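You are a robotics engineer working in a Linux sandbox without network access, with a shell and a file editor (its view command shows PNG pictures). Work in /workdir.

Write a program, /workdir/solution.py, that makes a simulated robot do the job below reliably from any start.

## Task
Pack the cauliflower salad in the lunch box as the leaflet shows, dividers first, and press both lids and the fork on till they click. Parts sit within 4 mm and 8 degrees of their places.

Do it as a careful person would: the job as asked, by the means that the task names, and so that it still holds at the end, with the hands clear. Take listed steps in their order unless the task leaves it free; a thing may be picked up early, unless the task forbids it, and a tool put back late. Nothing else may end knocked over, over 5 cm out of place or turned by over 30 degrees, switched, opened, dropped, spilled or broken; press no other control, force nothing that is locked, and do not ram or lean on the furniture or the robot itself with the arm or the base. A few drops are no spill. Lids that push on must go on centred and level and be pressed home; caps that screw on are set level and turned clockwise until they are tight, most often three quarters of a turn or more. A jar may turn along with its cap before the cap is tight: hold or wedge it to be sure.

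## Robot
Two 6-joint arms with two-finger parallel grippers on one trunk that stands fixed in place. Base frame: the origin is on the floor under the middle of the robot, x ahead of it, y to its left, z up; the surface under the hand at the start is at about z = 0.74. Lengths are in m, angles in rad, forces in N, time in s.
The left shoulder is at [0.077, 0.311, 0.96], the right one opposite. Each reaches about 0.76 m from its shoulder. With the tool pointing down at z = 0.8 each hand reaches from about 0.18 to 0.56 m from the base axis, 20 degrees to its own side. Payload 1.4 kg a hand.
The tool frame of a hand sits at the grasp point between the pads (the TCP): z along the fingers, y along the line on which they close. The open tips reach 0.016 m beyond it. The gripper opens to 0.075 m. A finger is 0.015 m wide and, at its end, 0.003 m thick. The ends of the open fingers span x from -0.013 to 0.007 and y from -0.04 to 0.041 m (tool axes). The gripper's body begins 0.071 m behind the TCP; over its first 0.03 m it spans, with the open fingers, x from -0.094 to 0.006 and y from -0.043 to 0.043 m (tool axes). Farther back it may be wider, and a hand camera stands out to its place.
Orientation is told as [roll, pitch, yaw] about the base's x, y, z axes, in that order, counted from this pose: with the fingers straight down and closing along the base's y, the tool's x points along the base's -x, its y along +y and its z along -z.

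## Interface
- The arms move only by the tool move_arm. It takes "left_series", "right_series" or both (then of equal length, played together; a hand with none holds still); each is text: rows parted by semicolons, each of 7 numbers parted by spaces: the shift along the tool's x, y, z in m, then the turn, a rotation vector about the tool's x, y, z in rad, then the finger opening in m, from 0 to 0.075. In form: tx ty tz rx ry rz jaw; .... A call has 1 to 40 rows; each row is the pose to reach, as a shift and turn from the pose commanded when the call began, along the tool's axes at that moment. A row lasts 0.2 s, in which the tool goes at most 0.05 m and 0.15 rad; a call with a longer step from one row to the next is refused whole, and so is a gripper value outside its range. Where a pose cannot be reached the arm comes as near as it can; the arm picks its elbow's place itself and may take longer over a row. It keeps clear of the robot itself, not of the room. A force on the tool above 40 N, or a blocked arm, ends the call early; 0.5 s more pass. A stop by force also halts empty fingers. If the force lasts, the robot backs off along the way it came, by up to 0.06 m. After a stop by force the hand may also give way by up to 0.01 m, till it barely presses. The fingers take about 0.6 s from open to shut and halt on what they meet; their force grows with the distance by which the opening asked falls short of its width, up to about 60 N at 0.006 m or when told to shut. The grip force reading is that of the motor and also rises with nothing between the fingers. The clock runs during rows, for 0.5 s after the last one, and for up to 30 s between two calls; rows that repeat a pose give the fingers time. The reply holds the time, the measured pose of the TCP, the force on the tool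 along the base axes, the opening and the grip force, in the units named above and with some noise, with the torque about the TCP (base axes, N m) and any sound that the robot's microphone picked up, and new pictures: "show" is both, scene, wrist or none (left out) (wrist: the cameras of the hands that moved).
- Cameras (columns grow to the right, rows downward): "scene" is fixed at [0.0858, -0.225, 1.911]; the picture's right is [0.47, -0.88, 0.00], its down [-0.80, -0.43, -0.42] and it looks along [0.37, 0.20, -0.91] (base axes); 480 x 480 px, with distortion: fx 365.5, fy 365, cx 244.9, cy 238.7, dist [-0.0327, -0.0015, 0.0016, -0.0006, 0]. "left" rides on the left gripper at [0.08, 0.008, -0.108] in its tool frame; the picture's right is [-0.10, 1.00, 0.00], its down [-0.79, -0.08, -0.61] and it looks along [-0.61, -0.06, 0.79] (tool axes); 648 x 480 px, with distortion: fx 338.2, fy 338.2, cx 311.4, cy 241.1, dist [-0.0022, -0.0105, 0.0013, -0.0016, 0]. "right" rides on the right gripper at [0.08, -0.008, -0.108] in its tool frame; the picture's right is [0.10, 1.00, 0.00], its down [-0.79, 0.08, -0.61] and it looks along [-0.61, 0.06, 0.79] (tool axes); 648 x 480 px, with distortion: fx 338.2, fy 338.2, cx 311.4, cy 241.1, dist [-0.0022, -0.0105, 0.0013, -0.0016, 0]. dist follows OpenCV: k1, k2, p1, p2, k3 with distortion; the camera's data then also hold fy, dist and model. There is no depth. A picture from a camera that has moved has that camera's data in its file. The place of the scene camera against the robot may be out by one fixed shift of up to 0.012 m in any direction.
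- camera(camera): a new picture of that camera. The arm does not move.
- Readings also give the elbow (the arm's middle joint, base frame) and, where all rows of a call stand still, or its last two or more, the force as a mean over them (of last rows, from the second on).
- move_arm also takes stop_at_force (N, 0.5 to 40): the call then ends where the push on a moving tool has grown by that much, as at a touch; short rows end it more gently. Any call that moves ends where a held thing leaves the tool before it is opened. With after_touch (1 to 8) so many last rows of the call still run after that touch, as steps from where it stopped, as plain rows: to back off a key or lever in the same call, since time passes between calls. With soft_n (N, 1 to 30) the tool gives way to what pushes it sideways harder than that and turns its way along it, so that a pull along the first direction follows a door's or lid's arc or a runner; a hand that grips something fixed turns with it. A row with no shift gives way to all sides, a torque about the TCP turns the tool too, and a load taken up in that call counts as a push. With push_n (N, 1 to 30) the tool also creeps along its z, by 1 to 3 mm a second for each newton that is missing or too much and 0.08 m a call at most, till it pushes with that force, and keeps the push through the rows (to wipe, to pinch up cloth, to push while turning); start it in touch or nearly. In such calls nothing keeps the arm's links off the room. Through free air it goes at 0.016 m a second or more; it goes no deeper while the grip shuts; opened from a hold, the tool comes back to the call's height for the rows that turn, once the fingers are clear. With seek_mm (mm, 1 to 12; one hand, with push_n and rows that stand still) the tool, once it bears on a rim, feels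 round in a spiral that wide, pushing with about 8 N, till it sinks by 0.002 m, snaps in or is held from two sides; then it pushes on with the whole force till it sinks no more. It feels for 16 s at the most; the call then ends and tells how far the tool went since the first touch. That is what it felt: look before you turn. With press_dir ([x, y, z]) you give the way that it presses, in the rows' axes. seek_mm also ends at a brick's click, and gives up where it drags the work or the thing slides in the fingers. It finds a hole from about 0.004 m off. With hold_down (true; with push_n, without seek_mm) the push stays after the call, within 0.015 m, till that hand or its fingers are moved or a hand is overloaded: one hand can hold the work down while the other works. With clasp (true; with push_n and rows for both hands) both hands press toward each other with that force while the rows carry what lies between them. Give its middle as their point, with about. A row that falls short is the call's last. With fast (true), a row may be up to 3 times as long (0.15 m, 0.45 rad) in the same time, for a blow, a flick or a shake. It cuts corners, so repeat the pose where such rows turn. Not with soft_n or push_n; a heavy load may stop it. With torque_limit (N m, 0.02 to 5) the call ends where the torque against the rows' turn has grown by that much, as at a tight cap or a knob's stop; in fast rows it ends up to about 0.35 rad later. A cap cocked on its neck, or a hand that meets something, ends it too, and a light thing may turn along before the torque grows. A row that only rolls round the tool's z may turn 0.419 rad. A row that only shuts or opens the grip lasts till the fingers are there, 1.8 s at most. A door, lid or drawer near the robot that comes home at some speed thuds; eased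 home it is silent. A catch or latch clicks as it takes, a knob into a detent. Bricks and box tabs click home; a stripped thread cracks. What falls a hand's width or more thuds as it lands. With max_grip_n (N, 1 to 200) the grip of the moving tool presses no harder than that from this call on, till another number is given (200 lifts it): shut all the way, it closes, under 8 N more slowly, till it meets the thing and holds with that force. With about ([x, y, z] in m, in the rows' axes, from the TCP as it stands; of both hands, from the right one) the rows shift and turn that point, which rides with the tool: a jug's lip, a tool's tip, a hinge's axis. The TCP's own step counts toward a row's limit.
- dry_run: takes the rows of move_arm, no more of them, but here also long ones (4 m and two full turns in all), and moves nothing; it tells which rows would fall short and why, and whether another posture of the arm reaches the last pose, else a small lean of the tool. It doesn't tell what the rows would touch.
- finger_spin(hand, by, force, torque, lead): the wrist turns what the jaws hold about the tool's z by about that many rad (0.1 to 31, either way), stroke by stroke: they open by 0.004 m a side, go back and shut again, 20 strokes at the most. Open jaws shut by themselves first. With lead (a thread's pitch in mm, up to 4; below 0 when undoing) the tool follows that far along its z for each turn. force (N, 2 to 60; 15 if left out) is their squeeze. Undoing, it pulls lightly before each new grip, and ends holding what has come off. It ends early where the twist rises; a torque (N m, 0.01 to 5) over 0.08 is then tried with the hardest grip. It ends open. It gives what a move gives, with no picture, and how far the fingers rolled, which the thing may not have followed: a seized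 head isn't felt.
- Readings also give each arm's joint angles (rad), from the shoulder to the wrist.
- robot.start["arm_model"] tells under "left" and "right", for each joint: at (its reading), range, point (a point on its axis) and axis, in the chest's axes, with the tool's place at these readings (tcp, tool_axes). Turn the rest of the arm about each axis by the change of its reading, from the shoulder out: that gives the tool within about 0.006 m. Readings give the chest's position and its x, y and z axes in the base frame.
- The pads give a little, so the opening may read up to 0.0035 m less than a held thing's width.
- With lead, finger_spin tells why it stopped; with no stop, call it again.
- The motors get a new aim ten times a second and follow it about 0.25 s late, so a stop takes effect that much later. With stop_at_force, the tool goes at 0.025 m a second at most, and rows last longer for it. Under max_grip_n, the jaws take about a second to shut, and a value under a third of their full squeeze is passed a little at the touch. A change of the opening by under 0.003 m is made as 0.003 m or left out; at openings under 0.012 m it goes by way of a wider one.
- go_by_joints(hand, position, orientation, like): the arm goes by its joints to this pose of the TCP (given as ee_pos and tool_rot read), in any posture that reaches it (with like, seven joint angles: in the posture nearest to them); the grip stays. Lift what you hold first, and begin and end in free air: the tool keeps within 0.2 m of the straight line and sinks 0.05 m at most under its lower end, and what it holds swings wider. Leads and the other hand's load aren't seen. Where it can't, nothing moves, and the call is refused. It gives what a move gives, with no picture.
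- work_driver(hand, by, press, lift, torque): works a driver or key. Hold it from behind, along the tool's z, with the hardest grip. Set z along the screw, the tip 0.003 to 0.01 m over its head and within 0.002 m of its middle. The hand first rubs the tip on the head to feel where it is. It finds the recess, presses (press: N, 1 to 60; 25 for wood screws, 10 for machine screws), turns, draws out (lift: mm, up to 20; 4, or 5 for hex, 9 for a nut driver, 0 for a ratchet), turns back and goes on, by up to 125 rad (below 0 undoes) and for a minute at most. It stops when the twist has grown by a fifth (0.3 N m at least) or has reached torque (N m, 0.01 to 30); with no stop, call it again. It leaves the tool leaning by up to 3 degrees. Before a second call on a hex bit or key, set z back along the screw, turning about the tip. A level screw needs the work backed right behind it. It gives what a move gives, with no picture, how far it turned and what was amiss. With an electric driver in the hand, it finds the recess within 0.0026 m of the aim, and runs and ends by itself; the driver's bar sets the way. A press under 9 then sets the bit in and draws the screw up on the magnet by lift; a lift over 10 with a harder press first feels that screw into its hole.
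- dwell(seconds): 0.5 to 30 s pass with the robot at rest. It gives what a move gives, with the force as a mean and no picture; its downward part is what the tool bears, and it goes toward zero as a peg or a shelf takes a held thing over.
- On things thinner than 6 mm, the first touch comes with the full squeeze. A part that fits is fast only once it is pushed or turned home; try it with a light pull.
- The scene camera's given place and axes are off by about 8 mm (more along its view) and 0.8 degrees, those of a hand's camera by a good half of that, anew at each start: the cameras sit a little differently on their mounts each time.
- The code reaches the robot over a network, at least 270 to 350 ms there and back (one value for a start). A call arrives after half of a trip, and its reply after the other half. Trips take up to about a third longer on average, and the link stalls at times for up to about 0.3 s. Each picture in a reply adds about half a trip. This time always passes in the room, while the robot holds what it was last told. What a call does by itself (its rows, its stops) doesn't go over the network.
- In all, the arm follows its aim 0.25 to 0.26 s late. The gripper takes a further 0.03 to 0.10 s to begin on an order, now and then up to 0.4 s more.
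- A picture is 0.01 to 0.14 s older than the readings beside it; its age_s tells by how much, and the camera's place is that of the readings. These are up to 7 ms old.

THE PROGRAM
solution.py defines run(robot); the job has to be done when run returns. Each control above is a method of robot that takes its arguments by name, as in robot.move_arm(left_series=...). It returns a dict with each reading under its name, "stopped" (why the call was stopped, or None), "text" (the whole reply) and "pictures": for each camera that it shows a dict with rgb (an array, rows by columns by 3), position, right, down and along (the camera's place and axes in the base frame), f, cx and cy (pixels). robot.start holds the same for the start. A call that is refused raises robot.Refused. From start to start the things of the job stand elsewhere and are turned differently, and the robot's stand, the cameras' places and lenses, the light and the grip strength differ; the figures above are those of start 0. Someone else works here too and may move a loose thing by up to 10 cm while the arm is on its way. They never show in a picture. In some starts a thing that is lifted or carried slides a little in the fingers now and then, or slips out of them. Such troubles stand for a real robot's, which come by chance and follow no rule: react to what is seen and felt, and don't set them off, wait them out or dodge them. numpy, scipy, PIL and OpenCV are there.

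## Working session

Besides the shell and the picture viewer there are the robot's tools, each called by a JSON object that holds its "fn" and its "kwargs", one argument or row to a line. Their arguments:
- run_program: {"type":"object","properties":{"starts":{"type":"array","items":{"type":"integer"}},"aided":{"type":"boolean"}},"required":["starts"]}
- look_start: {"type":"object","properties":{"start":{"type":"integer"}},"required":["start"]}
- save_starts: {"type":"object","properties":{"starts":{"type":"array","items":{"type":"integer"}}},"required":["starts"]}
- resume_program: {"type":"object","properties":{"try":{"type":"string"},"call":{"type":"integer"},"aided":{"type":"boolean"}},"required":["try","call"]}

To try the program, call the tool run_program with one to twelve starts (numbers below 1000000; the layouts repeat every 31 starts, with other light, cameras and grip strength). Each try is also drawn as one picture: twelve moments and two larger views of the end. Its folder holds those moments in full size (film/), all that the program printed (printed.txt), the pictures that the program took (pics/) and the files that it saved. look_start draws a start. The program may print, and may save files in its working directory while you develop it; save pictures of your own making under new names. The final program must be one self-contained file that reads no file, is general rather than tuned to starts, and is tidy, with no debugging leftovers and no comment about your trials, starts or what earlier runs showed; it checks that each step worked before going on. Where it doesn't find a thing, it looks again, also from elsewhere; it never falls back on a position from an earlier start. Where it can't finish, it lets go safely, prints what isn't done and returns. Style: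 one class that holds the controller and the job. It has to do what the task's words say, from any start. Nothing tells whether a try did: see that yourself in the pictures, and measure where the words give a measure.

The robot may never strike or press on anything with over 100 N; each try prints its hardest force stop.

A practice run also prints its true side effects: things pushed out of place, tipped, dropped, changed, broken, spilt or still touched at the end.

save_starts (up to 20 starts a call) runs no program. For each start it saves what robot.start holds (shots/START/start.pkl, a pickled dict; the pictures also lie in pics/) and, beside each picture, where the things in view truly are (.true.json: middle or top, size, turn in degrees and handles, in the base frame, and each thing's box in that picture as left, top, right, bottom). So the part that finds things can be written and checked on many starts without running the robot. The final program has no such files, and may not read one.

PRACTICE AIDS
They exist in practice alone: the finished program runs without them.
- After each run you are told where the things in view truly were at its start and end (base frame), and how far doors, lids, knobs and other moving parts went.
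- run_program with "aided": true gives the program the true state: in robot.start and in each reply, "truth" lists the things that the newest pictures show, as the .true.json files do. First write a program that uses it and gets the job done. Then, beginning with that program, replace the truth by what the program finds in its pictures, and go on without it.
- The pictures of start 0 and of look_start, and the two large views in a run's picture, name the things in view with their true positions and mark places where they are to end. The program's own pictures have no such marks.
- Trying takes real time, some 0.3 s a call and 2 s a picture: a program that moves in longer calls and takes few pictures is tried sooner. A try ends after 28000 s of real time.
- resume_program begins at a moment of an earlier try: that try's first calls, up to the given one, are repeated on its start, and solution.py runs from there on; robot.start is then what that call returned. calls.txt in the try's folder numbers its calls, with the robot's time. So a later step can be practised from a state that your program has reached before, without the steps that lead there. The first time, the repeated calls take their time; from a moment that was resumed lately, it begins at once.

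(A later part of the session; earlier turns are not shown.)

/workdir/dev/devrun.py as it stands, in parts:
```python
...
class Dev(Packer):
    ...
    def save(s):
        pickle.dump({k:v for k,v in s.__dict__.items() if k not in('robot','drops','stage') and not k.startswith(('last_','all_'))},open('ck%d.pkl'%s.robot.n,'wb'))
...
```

{"fn": "run_program", "kwargs": {
  "starts": [340,341,344,347,349,353,357,361,363,366,369,370]
}}

```text
start 340: the program ran to its end; ended at 2177 s after 897 calls; force stops 0; side effects: none; picture: runs/070_start340/film.png
truly, at the start (base frame, m): lunch box middle [0.603, -0.028, 0.765], turned -90.0 degrees; divider middle [0.463, -0.278, 0.767], turned -91.0 degrees; divider middle [0.507, -0.278, 0.767], turned -91.0 degrees; raw floret middle [0.455, 0.08, 0.757], turned -133.0 degrees; raw floret middle [0.46, 0.446, 0.757], turned 170.0 degrees; raw floret middle [0.724, 0.479, 0.757], turned 180.0 degrees; raw floret middle [0.634, 0.369, 0.765], turned -82.0 degrees; raw floret middle [0.524, 0.484, 0.757], turned 104.0 degrees; raw floret middle [0.566, 0.385, 0.765], turned -135.0 degrees; cucumber chunk middle [0.572, 0.231, 0.76], turned -90.0 degrees; cucumber chunk middle [0.583, 0.139, 0.752], turned -115.0 degrees; cucumber chunk middle [0.566, 0.303, 0.76], turned -159.0 degrees; sweet corn cup middle [0.473, 0.174, 0.759], turned -131.0 degrees; dressing pot middle [0.483, 0.275, 0.758], turned -79.0 degrees; dressing pot lid middle [0.455, 0.363, 0.746], turned -88.0 degrees; lunch box lid middle [0.673, -0.378, 0.754], turned -86.0 degrees
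truly, at the end (base frame, m): lunch box middle [0.561, -0.019, 0.765], turned -90.0 degrees; divider middle [0.561, -0.065, 0.766], turned 0.0 degrees; divider middle [0.561, -0.008, 0.766], turned 0.0 degrees; raw floret middle [0.61, 0.071, 0.761], turned 167.0 degrees; raw floret middle [0.511, 0.02, 0.761], turned 170.0 degrees; raw floret middle [0.561, 0.021, 0.761], turned -134.0 degrees; raw floret middle [0.611, 0.019, 0.761], turned -142.0 degrees; raw floret middle [0.56, 0.069, 0.761], turned -44.0 degrees; raw floret middle [0.512, 0.071, 0.761], turned -45.0 degrees; cucumber chunk middle [0.51, -0.035, 0.756], turned 55.0 degrees; cucumber chunk middle [0.612, -0.037, 0.756], turned -59.0 degrees; cucumber chunk middle [0.56, -0.037, 0.756], turned 6.0 degrees; sweet corn cup middle [0.521, -0.099, 0.763], turned -70.0 degrees; dressing pot lid middle [0.6, -0.099, 0.778], turned -164.0 degrees; lunch box lid middle [0.561, -0.019, 0.797], turned -90.0 degrees; picnic fork middle [0.561, -0.024, 0.812], turned -90.0 degrees
The lunch box is packed and shut, with the fork on it.

start 341: the program ran to its end; ended at 2126 s after 852 calls; force stops 0; side effects: none; picture: runs/070_start341/film.png
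truly, at the start (base frame, m): lunch box middle [0.498, -0.164, 0.765], turned -95.0 degrees; divider middle [0.393, -0.415, 0.767], turned -89.0 degrees; divider middle [0.437, -0.414, 0.767], turned -89.0 degrees; raw floret middle [0.479, 0.011, 0.757], turned 40.0 degrees; raw floret middle [0.44, 0.287, 0.765], turned -91.0 degrees; raw floret middle [0.376, 0.167, 0.757], turned -109.0 degrees; raw floret middle [0.499, 0.384, 0.757], turned 34.0 degrees; raw floret middle [0.548, 0.207, 0.765], turned 98.0 degrees; raw floret middle [0.38, 0.013, 0.757], turned -163.0 degrees; cucumber chunk middle [0.639, 0.375, 0.752], turned -89.0 degrees; cucumber chunk middle [0.668, 0.284, 0.759], turned -31.0 degrees; cucumber chunk middle [0.624, 0.131, 0.76], turned -28.0 degrees; sweet corn cup middle [0.362, 0.094, 0.759], turned 11.0 degrees; dressing pot middle [0.349, 0.385, 0.758], turned -80.0 degrees; dressing pot lid middle [0.367, 0.252, 0.746], turned -86.0 degrees; lunch box lid middle [0.584, -0.487, 0.754], turned -90.0 degrees
truly, at the end (base frame, m): lunch box middle [0.494, -0.163, 0.765], turned -95.0 degrees; divider middle [0.49, -0.209, 0.766], turned -5.0 degrees; divider middle [0.495, -0.153, 0.766], turned -5.0 degrees; raw floret middle [0.552, -0.08, 0.761], turned 84.0 degrees; raw floret middle [0.501, -0.076, 0.761], turned -95.0 degrees; raw floret middle [0.449, -0.07, 0.761], turned -53.0 degrees; raw floret middle [0.497, -0.124, 0.761], turned 28.0 degrees; raw floret middle [0.448, -0.121, 0.761], turned 137.0 degrees; raw floret middle [0.547, -0.128, 0.761], turned -139.0 degrees; cucumber chunk middle [0.491, -0.181, 0.756], turned -1.0 degrees; cucumber chunk middle [0.441, -0.176, 0.756], turned 57.0 degrees; cucumber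 chunk middle [0.541, -0.185, 0.756], turned 120.0 degrees; sweet corn cup middle [0.447, -0.24, 0.763], turned -84.0 degrees; dressing pot middle [0.525, -0.248, 0.762], turned 97.0 degrees; dressing pot lid middle [0.525, -0.248, 0.778], turned 132.0 degrees; lunch box lid middle [0.494, -0.163, 0.797], turned -95.0 degrees
The lunch box is packed and shut, with the fork on it.

start 344: the program ran to its end; ended at 1838 s after 714 calls; force stops 0; side effects: none; picture: runs/070_start344/film.png
truly, at the start (base frame, m): lunch box middle [0.439, -0.107, 0.765], turned -96.0 degrees; divider middle [0.311, -0.358, 0.767], turned -91.0 degrees; divider middle [0.355, -0.358, 0.767], turned -91.0 degrees; raw floret middle [0.422, 0.333, 0.765], turned -90.0 degrees; raw floret middle [0.476, 0.169, 0.765], turned 92.0 degrees; raw floret middle [0.574, 0.333, 0.765], turned 4.0 degrees; raw floret middle [0.595, 0.216, 0.765], turned 97.0 degrees; raw floret middle [0.498, 0.257, 0.765], turned 98.0 degrees; raw floret middle [0.48, 0.073, 0.757], turned -132.0 degrees; cucumber chunk middle [0.297, 0.024, 0.752], turned -170.0 degrees; cucumber chunk middle [0.329, 0.419, 0.752], turned -144.0 degrees; cucumber chunk middle [0.545, 0.421, 0.752], turned -3.0 degrees; sweet corn cup middle [0.309, 0.114, 0.759], turned -125.0 degrees; dressing pot middle [0.318, 0.207, 0.758], turned -103.0 degrees; dressing pot lid middle [0.319, 0.282, 0.746], turned 93.0 degrees; lunch box lid middle [0.522, -0.444, 0.754], turned -92.0 degrees
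truly, at the end (base frame, m): lunch box middle [0.438, -0.114, 0.765], turned -96.0 degrees; divider middle [0.433, -0.159, 0.766], turned 174.0 degrees; divider middle [0.439, -0.103, 0.766], turned 174.0 degrees; raw floret middle [0.448, -0.025, 0.761], turned 173.0 degrees; raw floret middle [0.493, -0.082, 0.761], turned -35.0 degrees; raw floret middle [0.442, -0.076, 0.761], turned -47.0 degrees; raw floret middle [0.397, -0.02, 0.761], turned -60.0 degrees; raw floret middle [0.392, -0.071, 0.761], turned 81.0 degrees; raw floret middle [0.5, -0.033, 0.761], turned 133.0 degrees; cucumber chunk middle [0.486, -0.136, 0.756], turned -107.0 degrees; cucumber chunk middle [0.387, -0.126, 0.756], turned -74.0 degrees; cucumber chunk middle [0.436, -0.131, 0.756], turned -99.0 degrees; sweet corn cup middle [0.39, -0.19, 0.763], turned -177.0 degrees; dressing pot middle [0.468, -0.199, 0.762], turned -79.0 degrees; dressing pot lid middle [0.468, -0.199, 0.778], turned -50.0 degrees; lunch box lid middle [0.438, -0.114, 0.797], turned -96.0 degrees
The lunch box is packed and shut, with the fork on it.

start 347: the program ran to its end; ended at 2108 s after 870 calls; force stops 0; side effects: none; picture: runs/070_start347/film.png
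truly, at the start (base frame, m): lunch box middle [0.503, -0.028, 0.765], turned -90.0 degrees; divider middle [0.369, -0.288, 0.767], turned -106.0 degrees; divider middle [0.412, -0.3, 0.767], turned -106.0 degrees; raw floret middle [0.519, 0.147, 0.757], turned 176.0 degrees; raw floret middle [0.523, 0.407, 0.765], turned -91.0 degrees; raw floret middle [0.624, 0.383, 0.765], turned 4.0 degrees; raw floret middle [0.333, 0.22, 0.757], turned -58.0 degrees; raw floret middle [0.556, 0.481, 0.757], turned -166.0 degrees; raw floret middle [0.341, 0.152, 0.757], turned -92.0 degrees; cucumber chunk middle [0.411, 0.467, 0.752], turned 3.0 degrees; cucumber chunk middle [0.61, 0.302, 0.76], turned -89.0 degrees; cucumber chunk middle [0.677, 0.253, 0.758], turned 116.0 degrees; sweet corn cup middle [0.417, 0.142, 0.759], turned -59.0 degrees; dressing pot middle [0.365, 0.296, 0.758], turned -157.0 degrees; dressing pot lid middle [0.365, 0.373, 0.746], turned 2.0 degrees; lunch box lid middle [0.554, -0.4, 0.754], turned -94.0 degrees
truly, at the end (base frame, m): lunch box middle [0.498, -0.029, 0.765], turned -89.0 degrees; divider middle [0.499, -0.075, 0.766], turned -179.0 degrees; divider middle [0.498, -0.018, 0.766], turned -179.0 degrees; raw floret middle [0.549, 0.06, 0.761], turned 88.0 degrees; raw floret middle [0.498, 0.06, 0.761], turned -180.0 degrees; raw floret middle [0.446, 0.01, 0.761], turned -99.0 degrees; raw floret middle [0.445, 0.058, 0.761], turned -73.0 degrees; raw floret middle [0.497, 0.008, 0.761], turned 44.0 degrees; raw floret middle [0.549, 0.011, 0.761], turned -151.0 degrees; cucumber chunk middle [0.446, -0.047, 0.756], turned 18.0 degrees; cucumber chunk middle [0.549, -0.045, 0.756], turned -135.0 degrees; cucumber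 chunk middle [0.497, -0.046, 0.756], turned -147.0 degrees; sweet corn cup middle [0.46, -0.111, 0.763], turned -113.0 degrees; dressing pot middle [0.537, -0.11, 0.762], turned -80.0 degrees; dressing pot lid middle [0.537, -0.11, 0.778], turned -73.0 degrees; lunch box lid middle [0.498, -0.029, 0.797], turned -89.0 degrees
The lunch box is packed and shut, with the fork on it.

start 349: the program ran to its end; ended at 1825 s after 733 calls; force stops 0; side effects: none; picture: runs/070_start349/film.png
truly, at the start (base frame, m): lunch box middle [0.456, -0.045, 0.765], turned -78.0 degrees; divider middle [0.333, -0.282, 0.767], turned -90.0 degrees; divider middle [0.377, -0.282, 0.767], turned -90.0 degrees; raw floret middle [0.472, 0.383, 0.765], turned -90.0 degrees; raw floret middle [0.581, 0.303, 0.765], turned 105.0 degrees; raw floret middle [0.604, 0.474, 0.757], turned -16.0 degrees; raw floret middle [0.319, 0.261, 0.757], turned -79.0 degrees; raw floret middle [0.533, 0.127, 0.757], turned -103.0 degrees; raw floret middle [0.485, 0.47, 0.757], turned 179.0 degrees; cucumber chunk middle [0.388, 0.461, 0.752], turned -27.0 degrees; cucumber chunk middle [0.465, 0.131, 0.752], turned 96.0 degrees; cucumber chunk middle [0.656, 0.25, 0.76], turned -120.0 degrees; sweet corn cup middle [0.365, 0.166, 0.759], turned -73.0 degrees; dressing pot middle [0.381, 0.25, 0.758], turned -89.0 degrees; dressing pot lid middle [0.381, 0.383, 0.746], turned 5.0 degrees; lunch box lid middle [0.565, -0.399, 0.754], turned -97.0 degrees
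truly, at the end (base frame, m): lunch box middle [0.454, -0.045, 0.765], turned -78.0 degrees; divider middle [0.464, -0.09, 0.766], turned -168.0 degrees; divider middle [0.452, -0.034, 0.766], turned -168.0 degrees; raw floret middle [0.396, -0.018, 0.761], turned -109.0 degrees; raw floret middle [0.384, 0.032, 0.761], turned -32.0 degrees; raw floret middle [0.446, -0.006, 0.761], turned -94.0 degrees; raw floret middle [0.495, 0.003, 0.761], turned 171.0 degrees; raw floret middle [0.486, 0.052, 0.761], turned -62.0 degrees; raw floret middle [0.435, 0.043, 0.761], turned 100.0 degrees; cucumber chunk middle [0.457, -0.062, 0.756], turned 135.0 degrees; cucumber chunk middle [0.507, -0.053, 0.756], turned 137.0 degrees; cucumber chunk middle [0.406, -0.073, 0.756], turned -93.0 degrees; sweet corn cup middle [0.432, -0.132, 0.763], turned -62.0 degrees; dressing pot middle [0.509, -0.116, 0.762], turned 12.0 degrees; dressing pot lid middle [0.509, -0.116, 0.778], turned 166.0 degrees; lunch box lid middle [0.454, -0.045, 0.797], turned -78.0 degrees
The lunch box is packed and shut, with the fork on it.

start 353: the program ran to its end; ended at 1736 s after 740 calls; force stops 0; side effects: none; picture: runs/070_start353/film.png
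truly, at the start (base frame, m): lunch box middle [0.503, 0.072, 0.765], turned -90.0 degrees; divider middle [0.393, -0.151, 0.767], turned -109.0 degrees; divider middle [0.435, -0.165, 0.767], turned -109.0 degrees; raw floret middle [0.472, 0.483, 0.765], turned -90.0 degrees; raw floret middle [0.452, 0.375, 0.765], turned -42.0 degrees; raw floret middle [0.355, 0.566, 0.757], turned -150.0 degrees; raw floret middle [0.529, 0.584, 0.757], turned 92.0 degrees; raw floret middle [0.636, 0.57, 0.757], turned -59.0 degrees; raw floret middle [0.622, 0.368, 0.765], turned 58.0 degrees; cucumber chunk middle [0.499, 0.233, 0.752], turned -168.0 degrees; cucumber chunk middle [0.551, 0.357, 0.76], turned -29.0 degrees; cucumber chunk middle [0.631, 0.476, 0.76], turned 100.0 degrees; sweet corn cup middle [0.404, 0.242, 0.759], turned 175.0 degrees; dressing pot middle [0.366, 0.32, 0.758], turned -65.0 degrees; dressing pot lid middle [0.369, 0.451, 0.746], turned 117.0 degrees; lunch box lid middle [0.583, -0.282, 0.754], turned -97.0 degrees
truly, at the end (base frame, m): lunch box middle [0.503, 0.072, 0.765], turned -90.0 degrees; divider middle [0.504, 0.026, 0.766], turned 180.0 degrees; divider middle [0.503, 0.083, 0.766], turned 180.0 degrees; raw floret middle [0.503, 0.111, 0.761], turned -74.0 degrees; raw floret middle [0.555, 0.163, 0.761], turned -131.0 degrees; raw floret middle [0.503, 0.162, 0.761], turned 165.0 degrees; raw floret middle [0.554, 0.112, 0.761], turned -18.0 degrees; cucumber chunk middle [0.553, 0.055, 0.756], turned 43.0 degrees; cucumber chunk middle [0.453, 0.054, 0.756], turned -121.0 degrees; cucumber chunk middle [0.503, 0.054, 0.756], turned -10.0 degrees; sweet corn cup middle [0.464, -0.009, 0.763], turned 85.0 degrees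; dressing pot middle [0.543, -0.009, 0.762], turned -142.0 degrees; dressing pot lid middle [0.543, -0.009, 0.778], turned 18.0 degrees; lunch box lid middle [0.503, 0.072, 0.797], turned -90.0 degrees; picnic fork middle [0.503, 0.067, 0.812], turned -90.0 degrees; thin pole middle [0.398, -0.605, 0.796], turned -90.0 degrees
The lunch box is packed and shut, with the fork on it.

start 357: the program ran to its end; ended at 2487 s after 1073 calls; force stops 0; side effects: none; picture: runs/070_start357/film.png
truly, at the start (base frame, m): lunch box middle [0.583, -0.034, 0.765], turned -87.0 degrees; divider middle [0.477, -0.309, 0.767], turned -78.0 degrees; divider middle [0.52, -0.299, 0.767], turned -78.0 degrees; raw floret middle [0.494, 0.479, 0.757], turned -144.0 degrees; raw floret middle [0.708, 0.233, 0.765], turned -11.0 degrees; raw floret middle [0.724, 0.383, 0.765], turned 4.0 degrees; raw floret middle [0.437, 0.087, 0.757], turned 60.0 degrees; raw floret middle [0.648, 0.307, 0.765], turned 98.0 degrees; raw floret middle [0.552, 0.294, 0.765], turned 163.0 degrees; cucumber chunk middle [0.57, 0.134, 0.752], turned -22.0 degrees; cucumber chunk middle [0.515, 0.409, 0.756], turned 178.0 degrees; cucumber chunk middle [0.653, 0.129, 0.752], turned -10.0 degrees; sweet corn cup middle [0.486, 0.183, 0.759], turned -87.0 degrees; dressing pot middle [0.446, 0.262, 0.758], turned 18.0 degrees; dressing pot lid middle [0.44, 0.386, 0.746], turned 124.0 degrees; lunch box lid middle [0.673, -0.415, 0.754], turned -89.0 degrees
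truly, at the end (base frame, m): lunch box middle [0.556, -0.033, 0.765], turned -87.0 degrees; divider middle [0.559, -0.079, 0.766], turned 3.0 degrees; divider middle [0.556, -0.022, 0.766], turned 3.0 degrees; raw floret middle [0.552, 0.056, 0.761], turned -153.0 degrees; raw floret middle [0.605, 0.008, 0.761], turned 21.0 degrees; raw floret middle [0.502, 0.003, 0.761], turned 38.0 degrees; raw floret middle [0.602, 0.059, 0.761], turned -27.0 degrees; raw floret middle [0.499, 0.055, 0.761], turned -7.0 degrees; raw floret middle [0.553, 0.007, 0.761], turned 161.0 degrees; cucumber chunk middle [0.608, -0.048, 0.756], turned 26.0 degrees; cucumber chunk middle [0.556, -0.05, 0.756], turned 138.0 degrees; cucumber chunk middle [0.504, -0.051, 0.756], turned -68.0 degrees; sweet corn cup middle [0.521, -0.116, 0.763], turned 36.0 degrees; dressing pot middle [0.6, -0.112, 0.762], turned -9.0 degrees; dressing pot lid middle [0.6, -0.112, 0.778], turned 52.0 degrees; lunch box lid middle [0.556, -0.033, 0.797], turned -87.0 degrees
The lunch box is packed and shut, with the fork on it.

start 361: the program ran to its end; ended at 2131 s after 862 calls; force stops 0; side effects: none; picture: runs/070_start361/film.png
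truly, at the start (base frame, m): lunch box middle [0.49, -0.089, 0.765], turned -90.0 degrees; divider middle [0.349, -0.358, 0.767], turned -79.0 degrees; divider middle [0.392, -0.35, 0.767], turned -79.0 degrees; raw floret middle [0.472, 0.333, 0.765], turned -90.0 degrees; raw floret middle [0.603, 0.436, 0.757], turned 158.0 degrees; raw floret middle [0.624, 0.333, 0.765], turned 4.0 degrees; raw floret middle [0.361, 0.006, 0.757], turned -125.0 degrees; raw floret middle [0.548, 0.257, 0.765], turned 98.0 degrees; raw floret middle [0.535, 0.426, 0.757], turned 10.0 degrees; cucumber chunk middle [0.435, 0.249, 0.76], turned -46.0 degrees; cucumber chunk middle [0.55, 0.09, 0.752], turned 173.0 degrees; cucumber chunk middle [0.676, 0.217, 0.757], turned 78.0 degrees; sweet corn cup middle [0.357, 0.099, 0.759], turned 68.0 degrees; dressing pot middle [0.336, 0.228, 0.758], turned -61.0 degrees; dressing pot lid middle [0.35, 0.423, 0.746], turned -69.0 degrees; lunch box lid middle [0.561, -0.471, 0.754], turned -95.0 degrees
truly, at the end (base frame, m): lunch box middle [0.489, -0.09, 0.765], turned -90.0 degrees; divider middle [0.489, -0.136, 0.766], turned 180.0 degrees; divider middle [0.49, -0.08, 0.766], turned 0.0 degrees; raw floret middle [0.439, 0.0, 0.761], turned -119.0 degrees; raw floret middle [0.488, -0.053, 0.761], turned 50.0 degrees; raw floret middle [0.436, -0.05, 0.761], turned -26.0 degrees; raw floret middle [0.541, -0.002, 0.761], turned -80.0 degrees; raw floret middle [0.54, -0.051, 0.761], turned -45.0 degrees; raw floret middle [0.489, -0.001, 0.761], turned 176.0 degrees; cucumber chunk middle [0.439, -0.108, 0.756], turned -107.0 degrees; cucumber chunk middle [0.54, -0.108, 0.756], turned -96.0 degrees; cucumber chunk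 middle [0.489, -0.108, 0.756], turned 171.0 degrees; sweet corn cup middle [0.45, -0.171, 0.763], turned -8.0 degrees; dressing pot middle [0.529, -0.172, 0.762], turned -31.0 degrees; dressing pot lid middle [0.529, -0.172, 0.778], turned 156.0 degrees; lunch box lid middle [0.489, -0.09, 0.797], turned -90.0 degrees
The lunch box is packed and shut, with the fork on it.

start 363: the program ran to its end; ended at 1823 s after 737 calls; force stops 0; side effects: none; picture: runs/070_start363/film.png
truly, at the start (base frame, m): lunch box middle [0.504, -0.106, 0.765], turned -90.0 degrees; divider middle [0.397, -0.342, 0.767], turned -86.0 degrees; divider middle [0.441, -0.339, 0.767], turned -86.0 degrees; raw floret middle [0.377, 0.353, 0.757], turned 129.0 degrees; raw floret middle [0.539, 0.418, 0.757], turned -36.0 degrees; raw floret middle [0.624, 0.333, 0.765], turned 4.0 degrees; raw floret middle [0.554, 0.177, 0.765], turned -133.0 degrees; raw floret middle [0.34, 0.213, 0.757], turned -178.0 degrees; raw floret middle [0.473, 0.344, 0.765], turned -1.0 degrees; cucumber chunk middle [0.458, 0.426, 0.752], turned -51.0 degrees; cucumber chunk middle [0.654, 0.432, 0.752], turned 108.0 degrees; cucumber chunk middle [0.401, 0.094, 0.752], turned 2.0 degrees; sweet corn cup middle [0.326, 0.123, 0.759], turned 176.0 degrees; dressing pot middle [0.337, 0.046, 0.758], turned -85.0 degrees; dressing pot lid middle [0.545, 0.076, 0.746], turned 163.0 degrees; lunch box lid middle [0.581, -0.472, 0.754], turned -94.0 degrees
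truly, at the end (base frame, m): lunch box middle [0.501, -0.106, 0.765], turned -90.0 degrees; divider middle [0.502, -0.151, 0.766], turned -180.0 degrees; divider middle [0.501, -0.094, 0.766], turned -180.0 degrees; raw floret middle [0.501, -0.017, 0.761], turned -66.0 degrees; raw floret middle [0.502, -0.064, 0.761], turned -51.0 degrees; raw floret middle [0.451, -0.067, 0.761], turned -26.0 degrees; raw floret middle [0.553, -0.017, 0.761], turned -118.0 degrees; raw floret middle [0.554, -0.066, 0.761], turned 135.0 degrees; raw floret middle [0.45, -0.017, 0.761], turned -62.0 degrees; cucumber chunk middle [0.453, -0.123, 0.756], turned -156.0 degrees; cucumber chunk middle [0.551, -0.123, 0.756], turned 78.0 degrees; sweet corn cup middle [0.463, -0.187, 0.763], turned -79.0 degrees; dressing pot middle [0.541, -0.187, 0.762], turned -99.0 degrees; dressing pot lid middle [0.541, -0.187, 0.778], turned -76.0 degrees; lunch box lid middle [0.501, -0.106, 0.797], turned -90.0 degrees; picnic fork middle [0.501, -0.111, 0.812], turned -90.0 degrees
The lunch box is packed and shut, with the fork on it.

start 366: the program ran to its end; ended at 2206 s after 890 calls; force stops 0; side effects: none; picture: runs/070_start366/film.png
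truly, at the start (base frame, m): lunch box middle [0.497, -0.033, 0.765], turned -95.0 degrees; divider middle [0.362, -0.254, 0.767], turned -104.0 degrees; divider middle [0.405, -0.264, 0.767], turned -104.0 degrees; raw floret middle [0.338, 0.463, 0.757], turned -131.0 degrees; raw floret middle [0.681, 0.245, 0.756], turned 103.0 degrees; raw floret middle [0.623, 0.471, 0.757], turned -19.0 degrees; raw floret middle [0.454, 0.287, 0.765], turned -2.0 degrees; raw floret middle [0.548, 0.307, 0.765], turned 98.0 degrees; raw floret middle [0.627, 0.39, 0.765], turned -135.0 degrees; cucumber chunk middle [0.406, 0.363, 0.752], turned -62.0 degrees; cucumber chunk middle [0.443, 0.211, 0.76], turned 41.0 degrees; cucumber chunk middle [0.481, 0.137, 0.752], turned -110.0 degrees; sweet corn cup middle [0.358, 0.203, 0.759], turned -136.0 degrees; dressing pot middle [0.325, 0.294, 0.758], turned -105.0 degrees; dressing pot lid middle [0.412, 0.474, 0.746], turned -9.0 degrees; lunch box lid middle [0.564, -0.39, 0.754], turned 94.0 degrees
truly, at the end (base frame, m): lunch box middle [0.501, -0.034, 0.765], turned -96.0 degrees; divider middle [0.497, -0.079, 0.766], turned 174.0 degrees; divider middle [0.502, -0.023, 0.766], turned 174.0 degrees; raw floret middle [0.505, 0.004, 0.761], turned 15.0 degrees; raw floret middle [0.556, 0.0, 0.761], turned 38.0 degrees; raw floret middle [0.511, 0.056, 0.761], turned 73.0 degrees; raw floret middle [0.561, 0.05, 0.761], turned -96.0 degrees; raw floret middle [0.458, 0.061, 0.761], turned -103.0 degrees; raw floret middle [0.455, 0.01, 0.761], turned 160.0 degrees; cucumber chunk middle [0.5, -0.052, 0.756], turned 157.0 degrees; cucumber chunk middle [0.45, -0.045, 0.756], turned 64.0 degrees; cucumber chunk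 middle [0.549, -0.056, 0.756], turned -100.0 degrees; sweet corn cup middle [0.455, -0.111, 0.763], turned -96.0 degrees; dressing pot lid middle [0.533, -0.118, 0.778], turned -74.0 degrees; lunch box lid middle [0.501, -0.034, 0.797], turned 84.0 degrees; picnic fork middle [0.501, -0.039, 0.812], turned -96.0 degrees
The lunch box is packed and shut, with the fork on it.

start 369: the program ran to its end; ended at 2251 s after 893 calls; force stops 0; side effects: none; picture: runs/070_start369/film.png
truly, at the start (base frame, m): lunch box middle [0.502, 0.064, 0.765], turned -92.0 degrees; divider middle [0.357, -0.181, 0.767], turned -63.0 degrees; divider middle [0.396, -0.161, 0.767], turned -63.0 degrees; raw floret middle [0.472, 0.483, 0.765], turned -90.0 degrees; raw floret middle [0.62, 0.583, 0.757], turned 63.0 degrees; raw floret middle [0.624, 0.483, 0.765], turned 4.0 degrees; raw floret middle [0.386, 0.239, 0.757], turned 33.0 degrees; raw floret middle [0.548, 0.407, 0.765], turned 98.0 degrees; raw floret middle [0.511, 0.238, 0.757], turned -38.0 degrees; cucumber chunk middle [0.447, 0.562, 0.752], turned 12.0 degrees; cucumber chunk middle [0.473, 0.348, 0.76], turned -42.0 degrees; cucumber chunk middle [0.673, 0.351, 0.757], turned 107.0 degrees; sweet corn cup middle [0.378, 0.309, 0.759], turned -89.0 degrees; dressing pot middle [0.349, 0.433, 0.758], turned 177.0 degrees; dressing pot lid middle [0.337, 0.572, 0.746], turned -11.0 degrees; lunch box lid middle [0.568, -0.333, 0.754], turned -76.0 degrees
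truly, at the end (base frame, m): lunch box middle [0.501, 0.061, 0.765], turned -92.0 degrees; divider middle [0.5, 0.015, 0.766], turned -2.0 degrees; divider middle [0.502, 0.071, 0.766], turned -2.0 degrees; raw floret middle [0.45, 0.102, 0.761], turned -152.0 degrees; raw floret middle [0.501, 0.1, 0.761], turned -72.0 degrees; raw floret middle [0.504, 0.15, 0.761], turned -89.0 degrees; raw floret middle [0.554, 0.098, 0.761], turned -59.0 degrees; raw floret middle [0.453, 0.152, 0.761], turned -98.0 degrees; raw floret middle [0.555, 0.149, 0.761], turned -129.0 degrees; cucumber chunk middle [0.5, 0.044, 0.756], turned -35.0 degrees; cucumber chunk middle [0.549, 0.042, 0.756], turned 123.0 degrees; cucumber chunk middle [0.452, 0.043, 0.756], turned -178.0 degrees; sweet corn cup middle [0.459, -0.019, 0.763], turned 165.0 degrees; dressing pot lid middle [0.538, -0.022, 0.778], turned 14.0 degrees; lunch box lid middle [0.501, 0.061, 0.797], turned -92.0 degrees; picnic fork middle [0.432, 0.253, 0.746], turned 179.0 degrees
Stopped: a fork is not in its place
Not done: fork

start 370: the program ran to its end; ended at 1850 s after 534 calls; force stops 0; side effects: none; picture: runs/070_start370/film.png
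truly, at the start (base frame, m): lunch box middle [0.394, 0.036, 0.765], turned -90.0 degrees; divider middle [0.278, -0.219, 0.767], turned -95.0 degrees; divider middle [0.322, -0.223, 0.767], turned -95.0 degrees; raw floret middle [0.257, 0.405, 0.757], turned -15.0 degrees; raw floret middle [0.402, 0.346, 0.765], turned 83.0 degrees; raw floret middle [0.524, 0.433, 0.765], turned 4.0 degrees; raw floret middle [0.435, 0.276, 0.765], turned 136.0 degrees; raw floret middle [0.277, 0.255, 0.757], turned 77.0 degrees; raw floret middle [0.578, 0.305, 0.759], turned 172.0 degrees; cucumber chunk middle [0.538, 0.531, 0.752], turned -60.0 degrees; cucumber chunk middle [0.283, 0.489, 0.752], turned 52.0 degrees; cucumber chunk middle [0.359, 0.275, 0.76], turned -41.0 degrees; sweet corn cup middle [0.238, 0.146, 0.759], turned -174.0 degrees; dressing pot middle [0.343, 0.205, 0.758], turned -1.0 degrees; dressing pot lid middle [0.37, 0.527, 0.746], turned -137.0 degrees; lunch box lid middle [0.466, -0.339, 0.754], turned -83.0 degrees
truly, at the end (base frame, m): lunch box middle [0.393, 0.037, 0.765], turned -90.0 degrees; divider middle [0.392, -0.009, 0.766], turned 180.0 degrees; divider middle [0.393, 0.049, 0.766], turned 180.0 degrees; raw floret middle [0.342, 0.077, 0.761], turned 30.0 degrees; raw floret middle [0.343, 0.127, 0.761], turned 38.0 degrees; raw floret middle [0.393, 0.128, 0.761], turned 155.0 degrees; raw floret middle [0.444, 0.127, 0.761], turned -59.0 degrees; raw floret middle [0.443, 0.075, 0.761], turned -74.0 degrees; raw floret middle [0.282, 0.168, 0.755], turned 134.0 degrees; cucumber chunk middle [0.538, 0.531, 0.752], turned -60.0 degrees; cucumber chunk middle [0.283, 0.489, 0.752], turned 52.0 degrees; cucumber chunk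 middle [0.359, 0.275, 0.76], turned -41.0 degrees; sweet corn cup middle [0.238, 0.146, 0.759], turned -174.0 degrees; dressing pot middle [0.343, 0.205, 0.758], turned -1.0 degrees; dressing pot lid middle [0.37, 0.527, 0.746], turned -137.0 degrees; lunch box lid middle [0.466, -0.339, 0.754], turned -83.0 degrees
Stopped: a floret is not in its place
Not done: floret, cucumber chunk, corn cup, dressing pot, dressing pot lid, lunch box lid, fork
```

```bash
cd /workdir; ls runs/070_start369; tail -150 runs/070_start369/calls.txt | cut -c1-110 | awk 'NR%6==0'; ls runs/070_start369/pics | grep png | tail -70 | tr '\n' ' '; echo; ls runs/070_start370/pics | grep png | tail -120 | tr '\n' ' '
```

```text
calls.txt
film
film.png
pics
printed.txt
solution.py
749 1843.9 s move_arm
755 1854.7 s move_arm
761 1863.4 s move_arm
767 1882.7 s move_arm
773 1899.8 s move_arm
779 1910.5 s move_arm
785 1923.9 s camera
791 1940.0 s camera
797 1958.5 s move_arm
803 1972.5 s move_arm
809 1991.8 s move_arm
815 2002.4 s move_arm
821 2018.5 s camera
827 2045.9 s camera
833 2066.4 s camera
839 2086.3 s camera
845 2106.7 s camera
851 2127.2 s camera
857 2147.3 s camera
863 2167.7 s camera
869 2187.3 s camera
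875 2206.2 s move_arm
881 2218.6 s move_arm
887 2237.3 s move_arm
893 2251.2 s move_arm
637_left.png 641_left.png 643_left.png 658_left.png 666_left.png 673_left.png 680_right.png 682_right.png 684_right.png 686_right.png 689_left.png 705_left.png 715_left.png 718_right.png 730_right.png 738_right.png 742_right.png 745_right.png 750_right.png 765_left.png 767_left.png 769_left.png 771_left.png 773_left.png 775_left.png 778_right.png 791_right.png 799_right.png 802_right.png 810_left.png 824_left.png 835_left.png 839_left.png 844_left.png 846_left.png 848_left.png 850_left.png 852_left.png 854_left.png 856_left.png 867_left.png 881_left.png 883_left.png 885_left.png 887_left.png 889_left.png 891_left.png 893_left.png 895_left.png 897_left.png 899_left.png 901_left.png 903_left.png 906_left.png 908_left.png 910_left.png 912_left.png 914_left.png 916_left.png 918_left.png 920_left.png 922_left.png 924_left.png 926_left.png 928_left.png 930_left.png 932_left.png 934_left.png 936_left.png 948_left.png 
183_left.png 186_left.png 199_left.png 207_left.png 215_left.png 218_left.png 232_left.png 240_left.png 245_left.png 247_left.png 253_left.png 255_left.png 267_left.png 275_left.png 277_left.png 282_left.png 284_left.png 297_left.png 307_left.png 309_left.png 311_left.png 315_left.png 317_left.png 319_left.png 321_left.png 332_left.png 338_left.png 343_left.png 346_left.png 362_left.png 370_left.png 372_left.png 379_left.png 381_left.png 383_left.png 386_left.png 389_left.png 391_left.png 393_left.png 397_left.png 399_left.png 401_left.png 405_left.png 407_left.png 409_left.png 412_left.png 414_left.png 416_left.png 420_left.png 422_left.png 424_left.png 427_left.png 429_left.png 431_left.png 435_left.png 437_left.png 439_left.png 442_left.png 444_left.png 446_left.png 449_left.png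 451_left.png 454_left.png 457_left.png 459_left.png 461_left.png 464_left.png 466_left.png 468_left.png 472_left.png 474_left.png 476_left.png 479_left.png 481_left.png 483_left.png 486_left.png 488_left.png 490_left.png 494_left.png 496_left.png 498_left.png 501_left.png 503_left.png 505_left.png 509_left.png 511_left.png 513_left.png 516_left.png 518_left.png 520_left.png 523_left.png 525_left.png 527_left.png 531_left.png 533_left.png 535_left.png 538_left.png 540_left.png 542_left.png 545_left.png 547_left.png 549_left.png 553_left.png 555_left.png 557_left.png 560_left.png 562_left.png 564_left.png 567_left.png 569_left.png 571_left.png 575_left.png 577_left.png 579_left.png 582_left.png 584_left.png 586_left.png 589_left.png 591_left.png 593_left.png 
```

View /workdir/runs/070_start369/film.png

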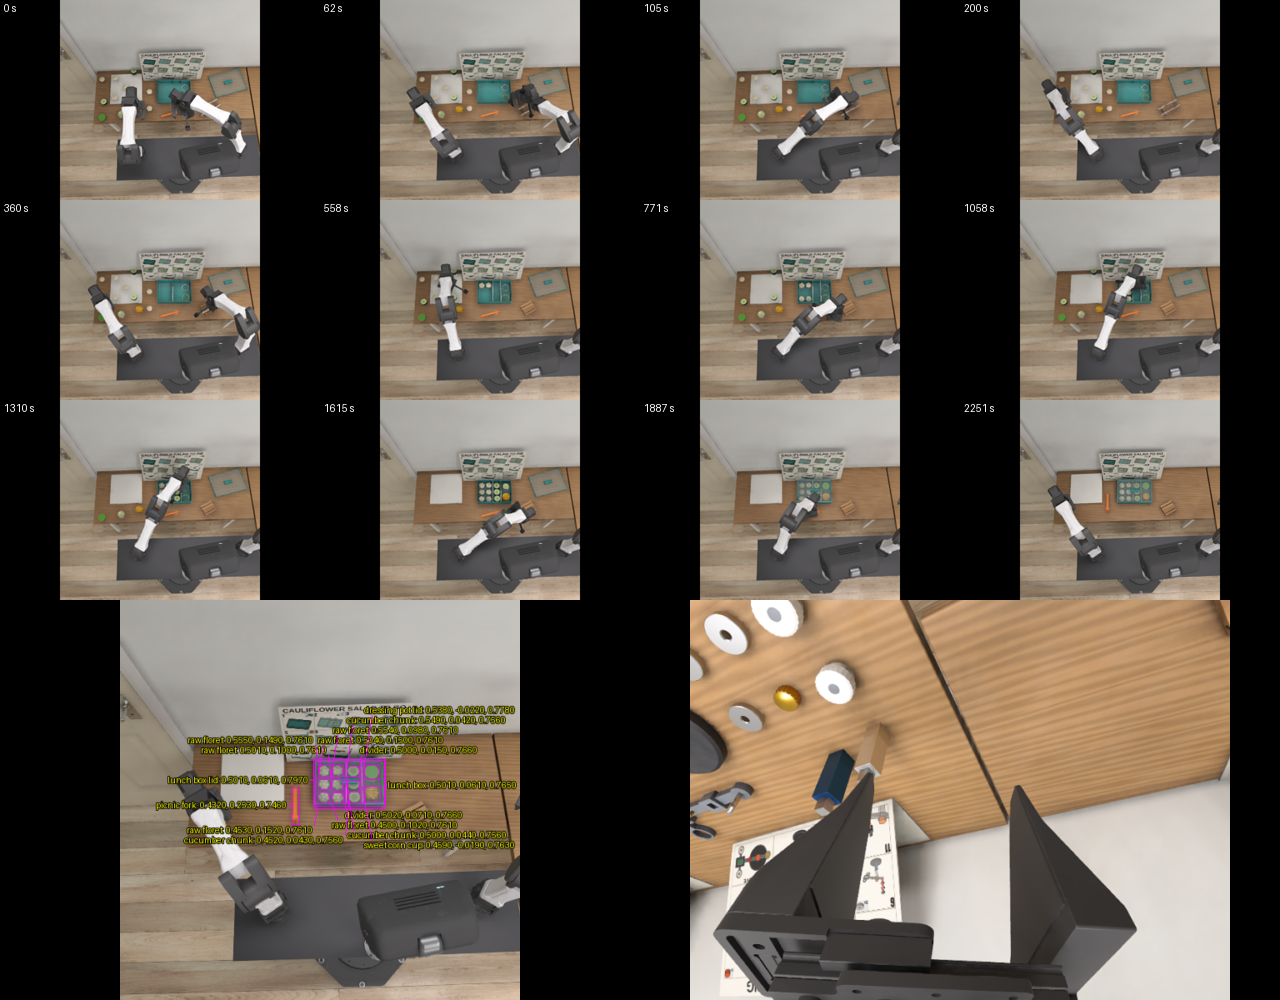

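View /workdir/runs/070_start370/film.png

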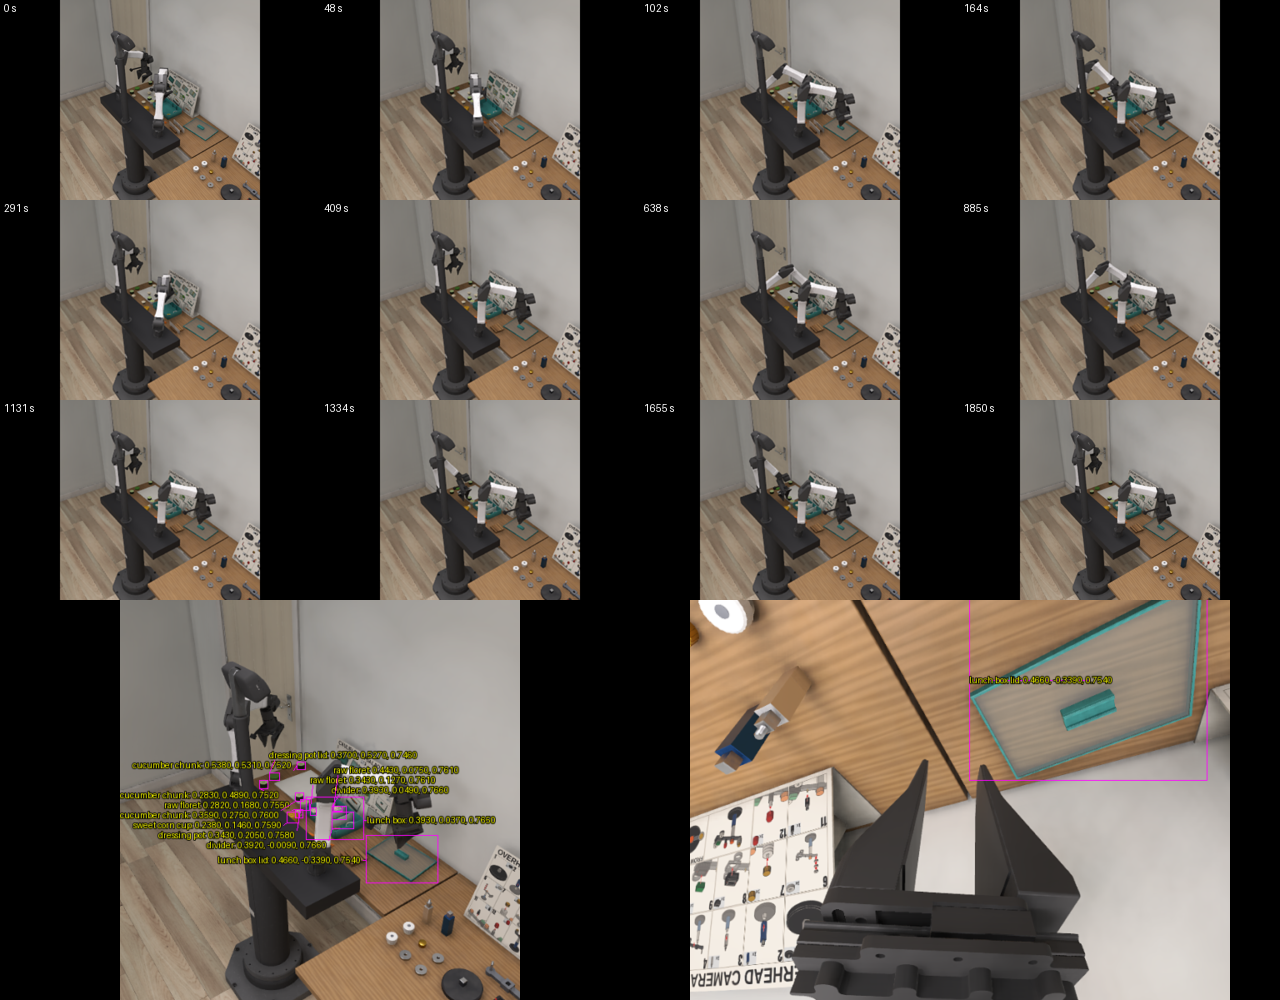

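```bash
cd /workdir; cat > dev/e_m.py <<'E'
import sys
from PIL import Image,ImageDraw
fs=sys.argv[2:]
ims=[Image.open(f).convert('RGB').resize((432,320)) for f in fs]
w=4
W=Image.new('RGB',(432*w,320*((len(ims)+w-1)//w)))
for i,im in enumerate(ims):
    ImageDraw.Draw(im).text((5,5),fs[i].split('/')[-1],fill=(255,0,0));W.paste(im,(432*(i%w),320*(i//w)))
W.save('/workdir/dev/'+sys.argv[1])
E
python dev/e_m.py a.png runs/070_start369/pics/{810,824,835,839,844,846,848,850,854,856,867,881}_left.png;python dev/e_m.py b.png runs/070_start370/pics/{321,332,338,343,346,362,370,372,379,381,383,386}_left.png
```

```text
(no output)
```

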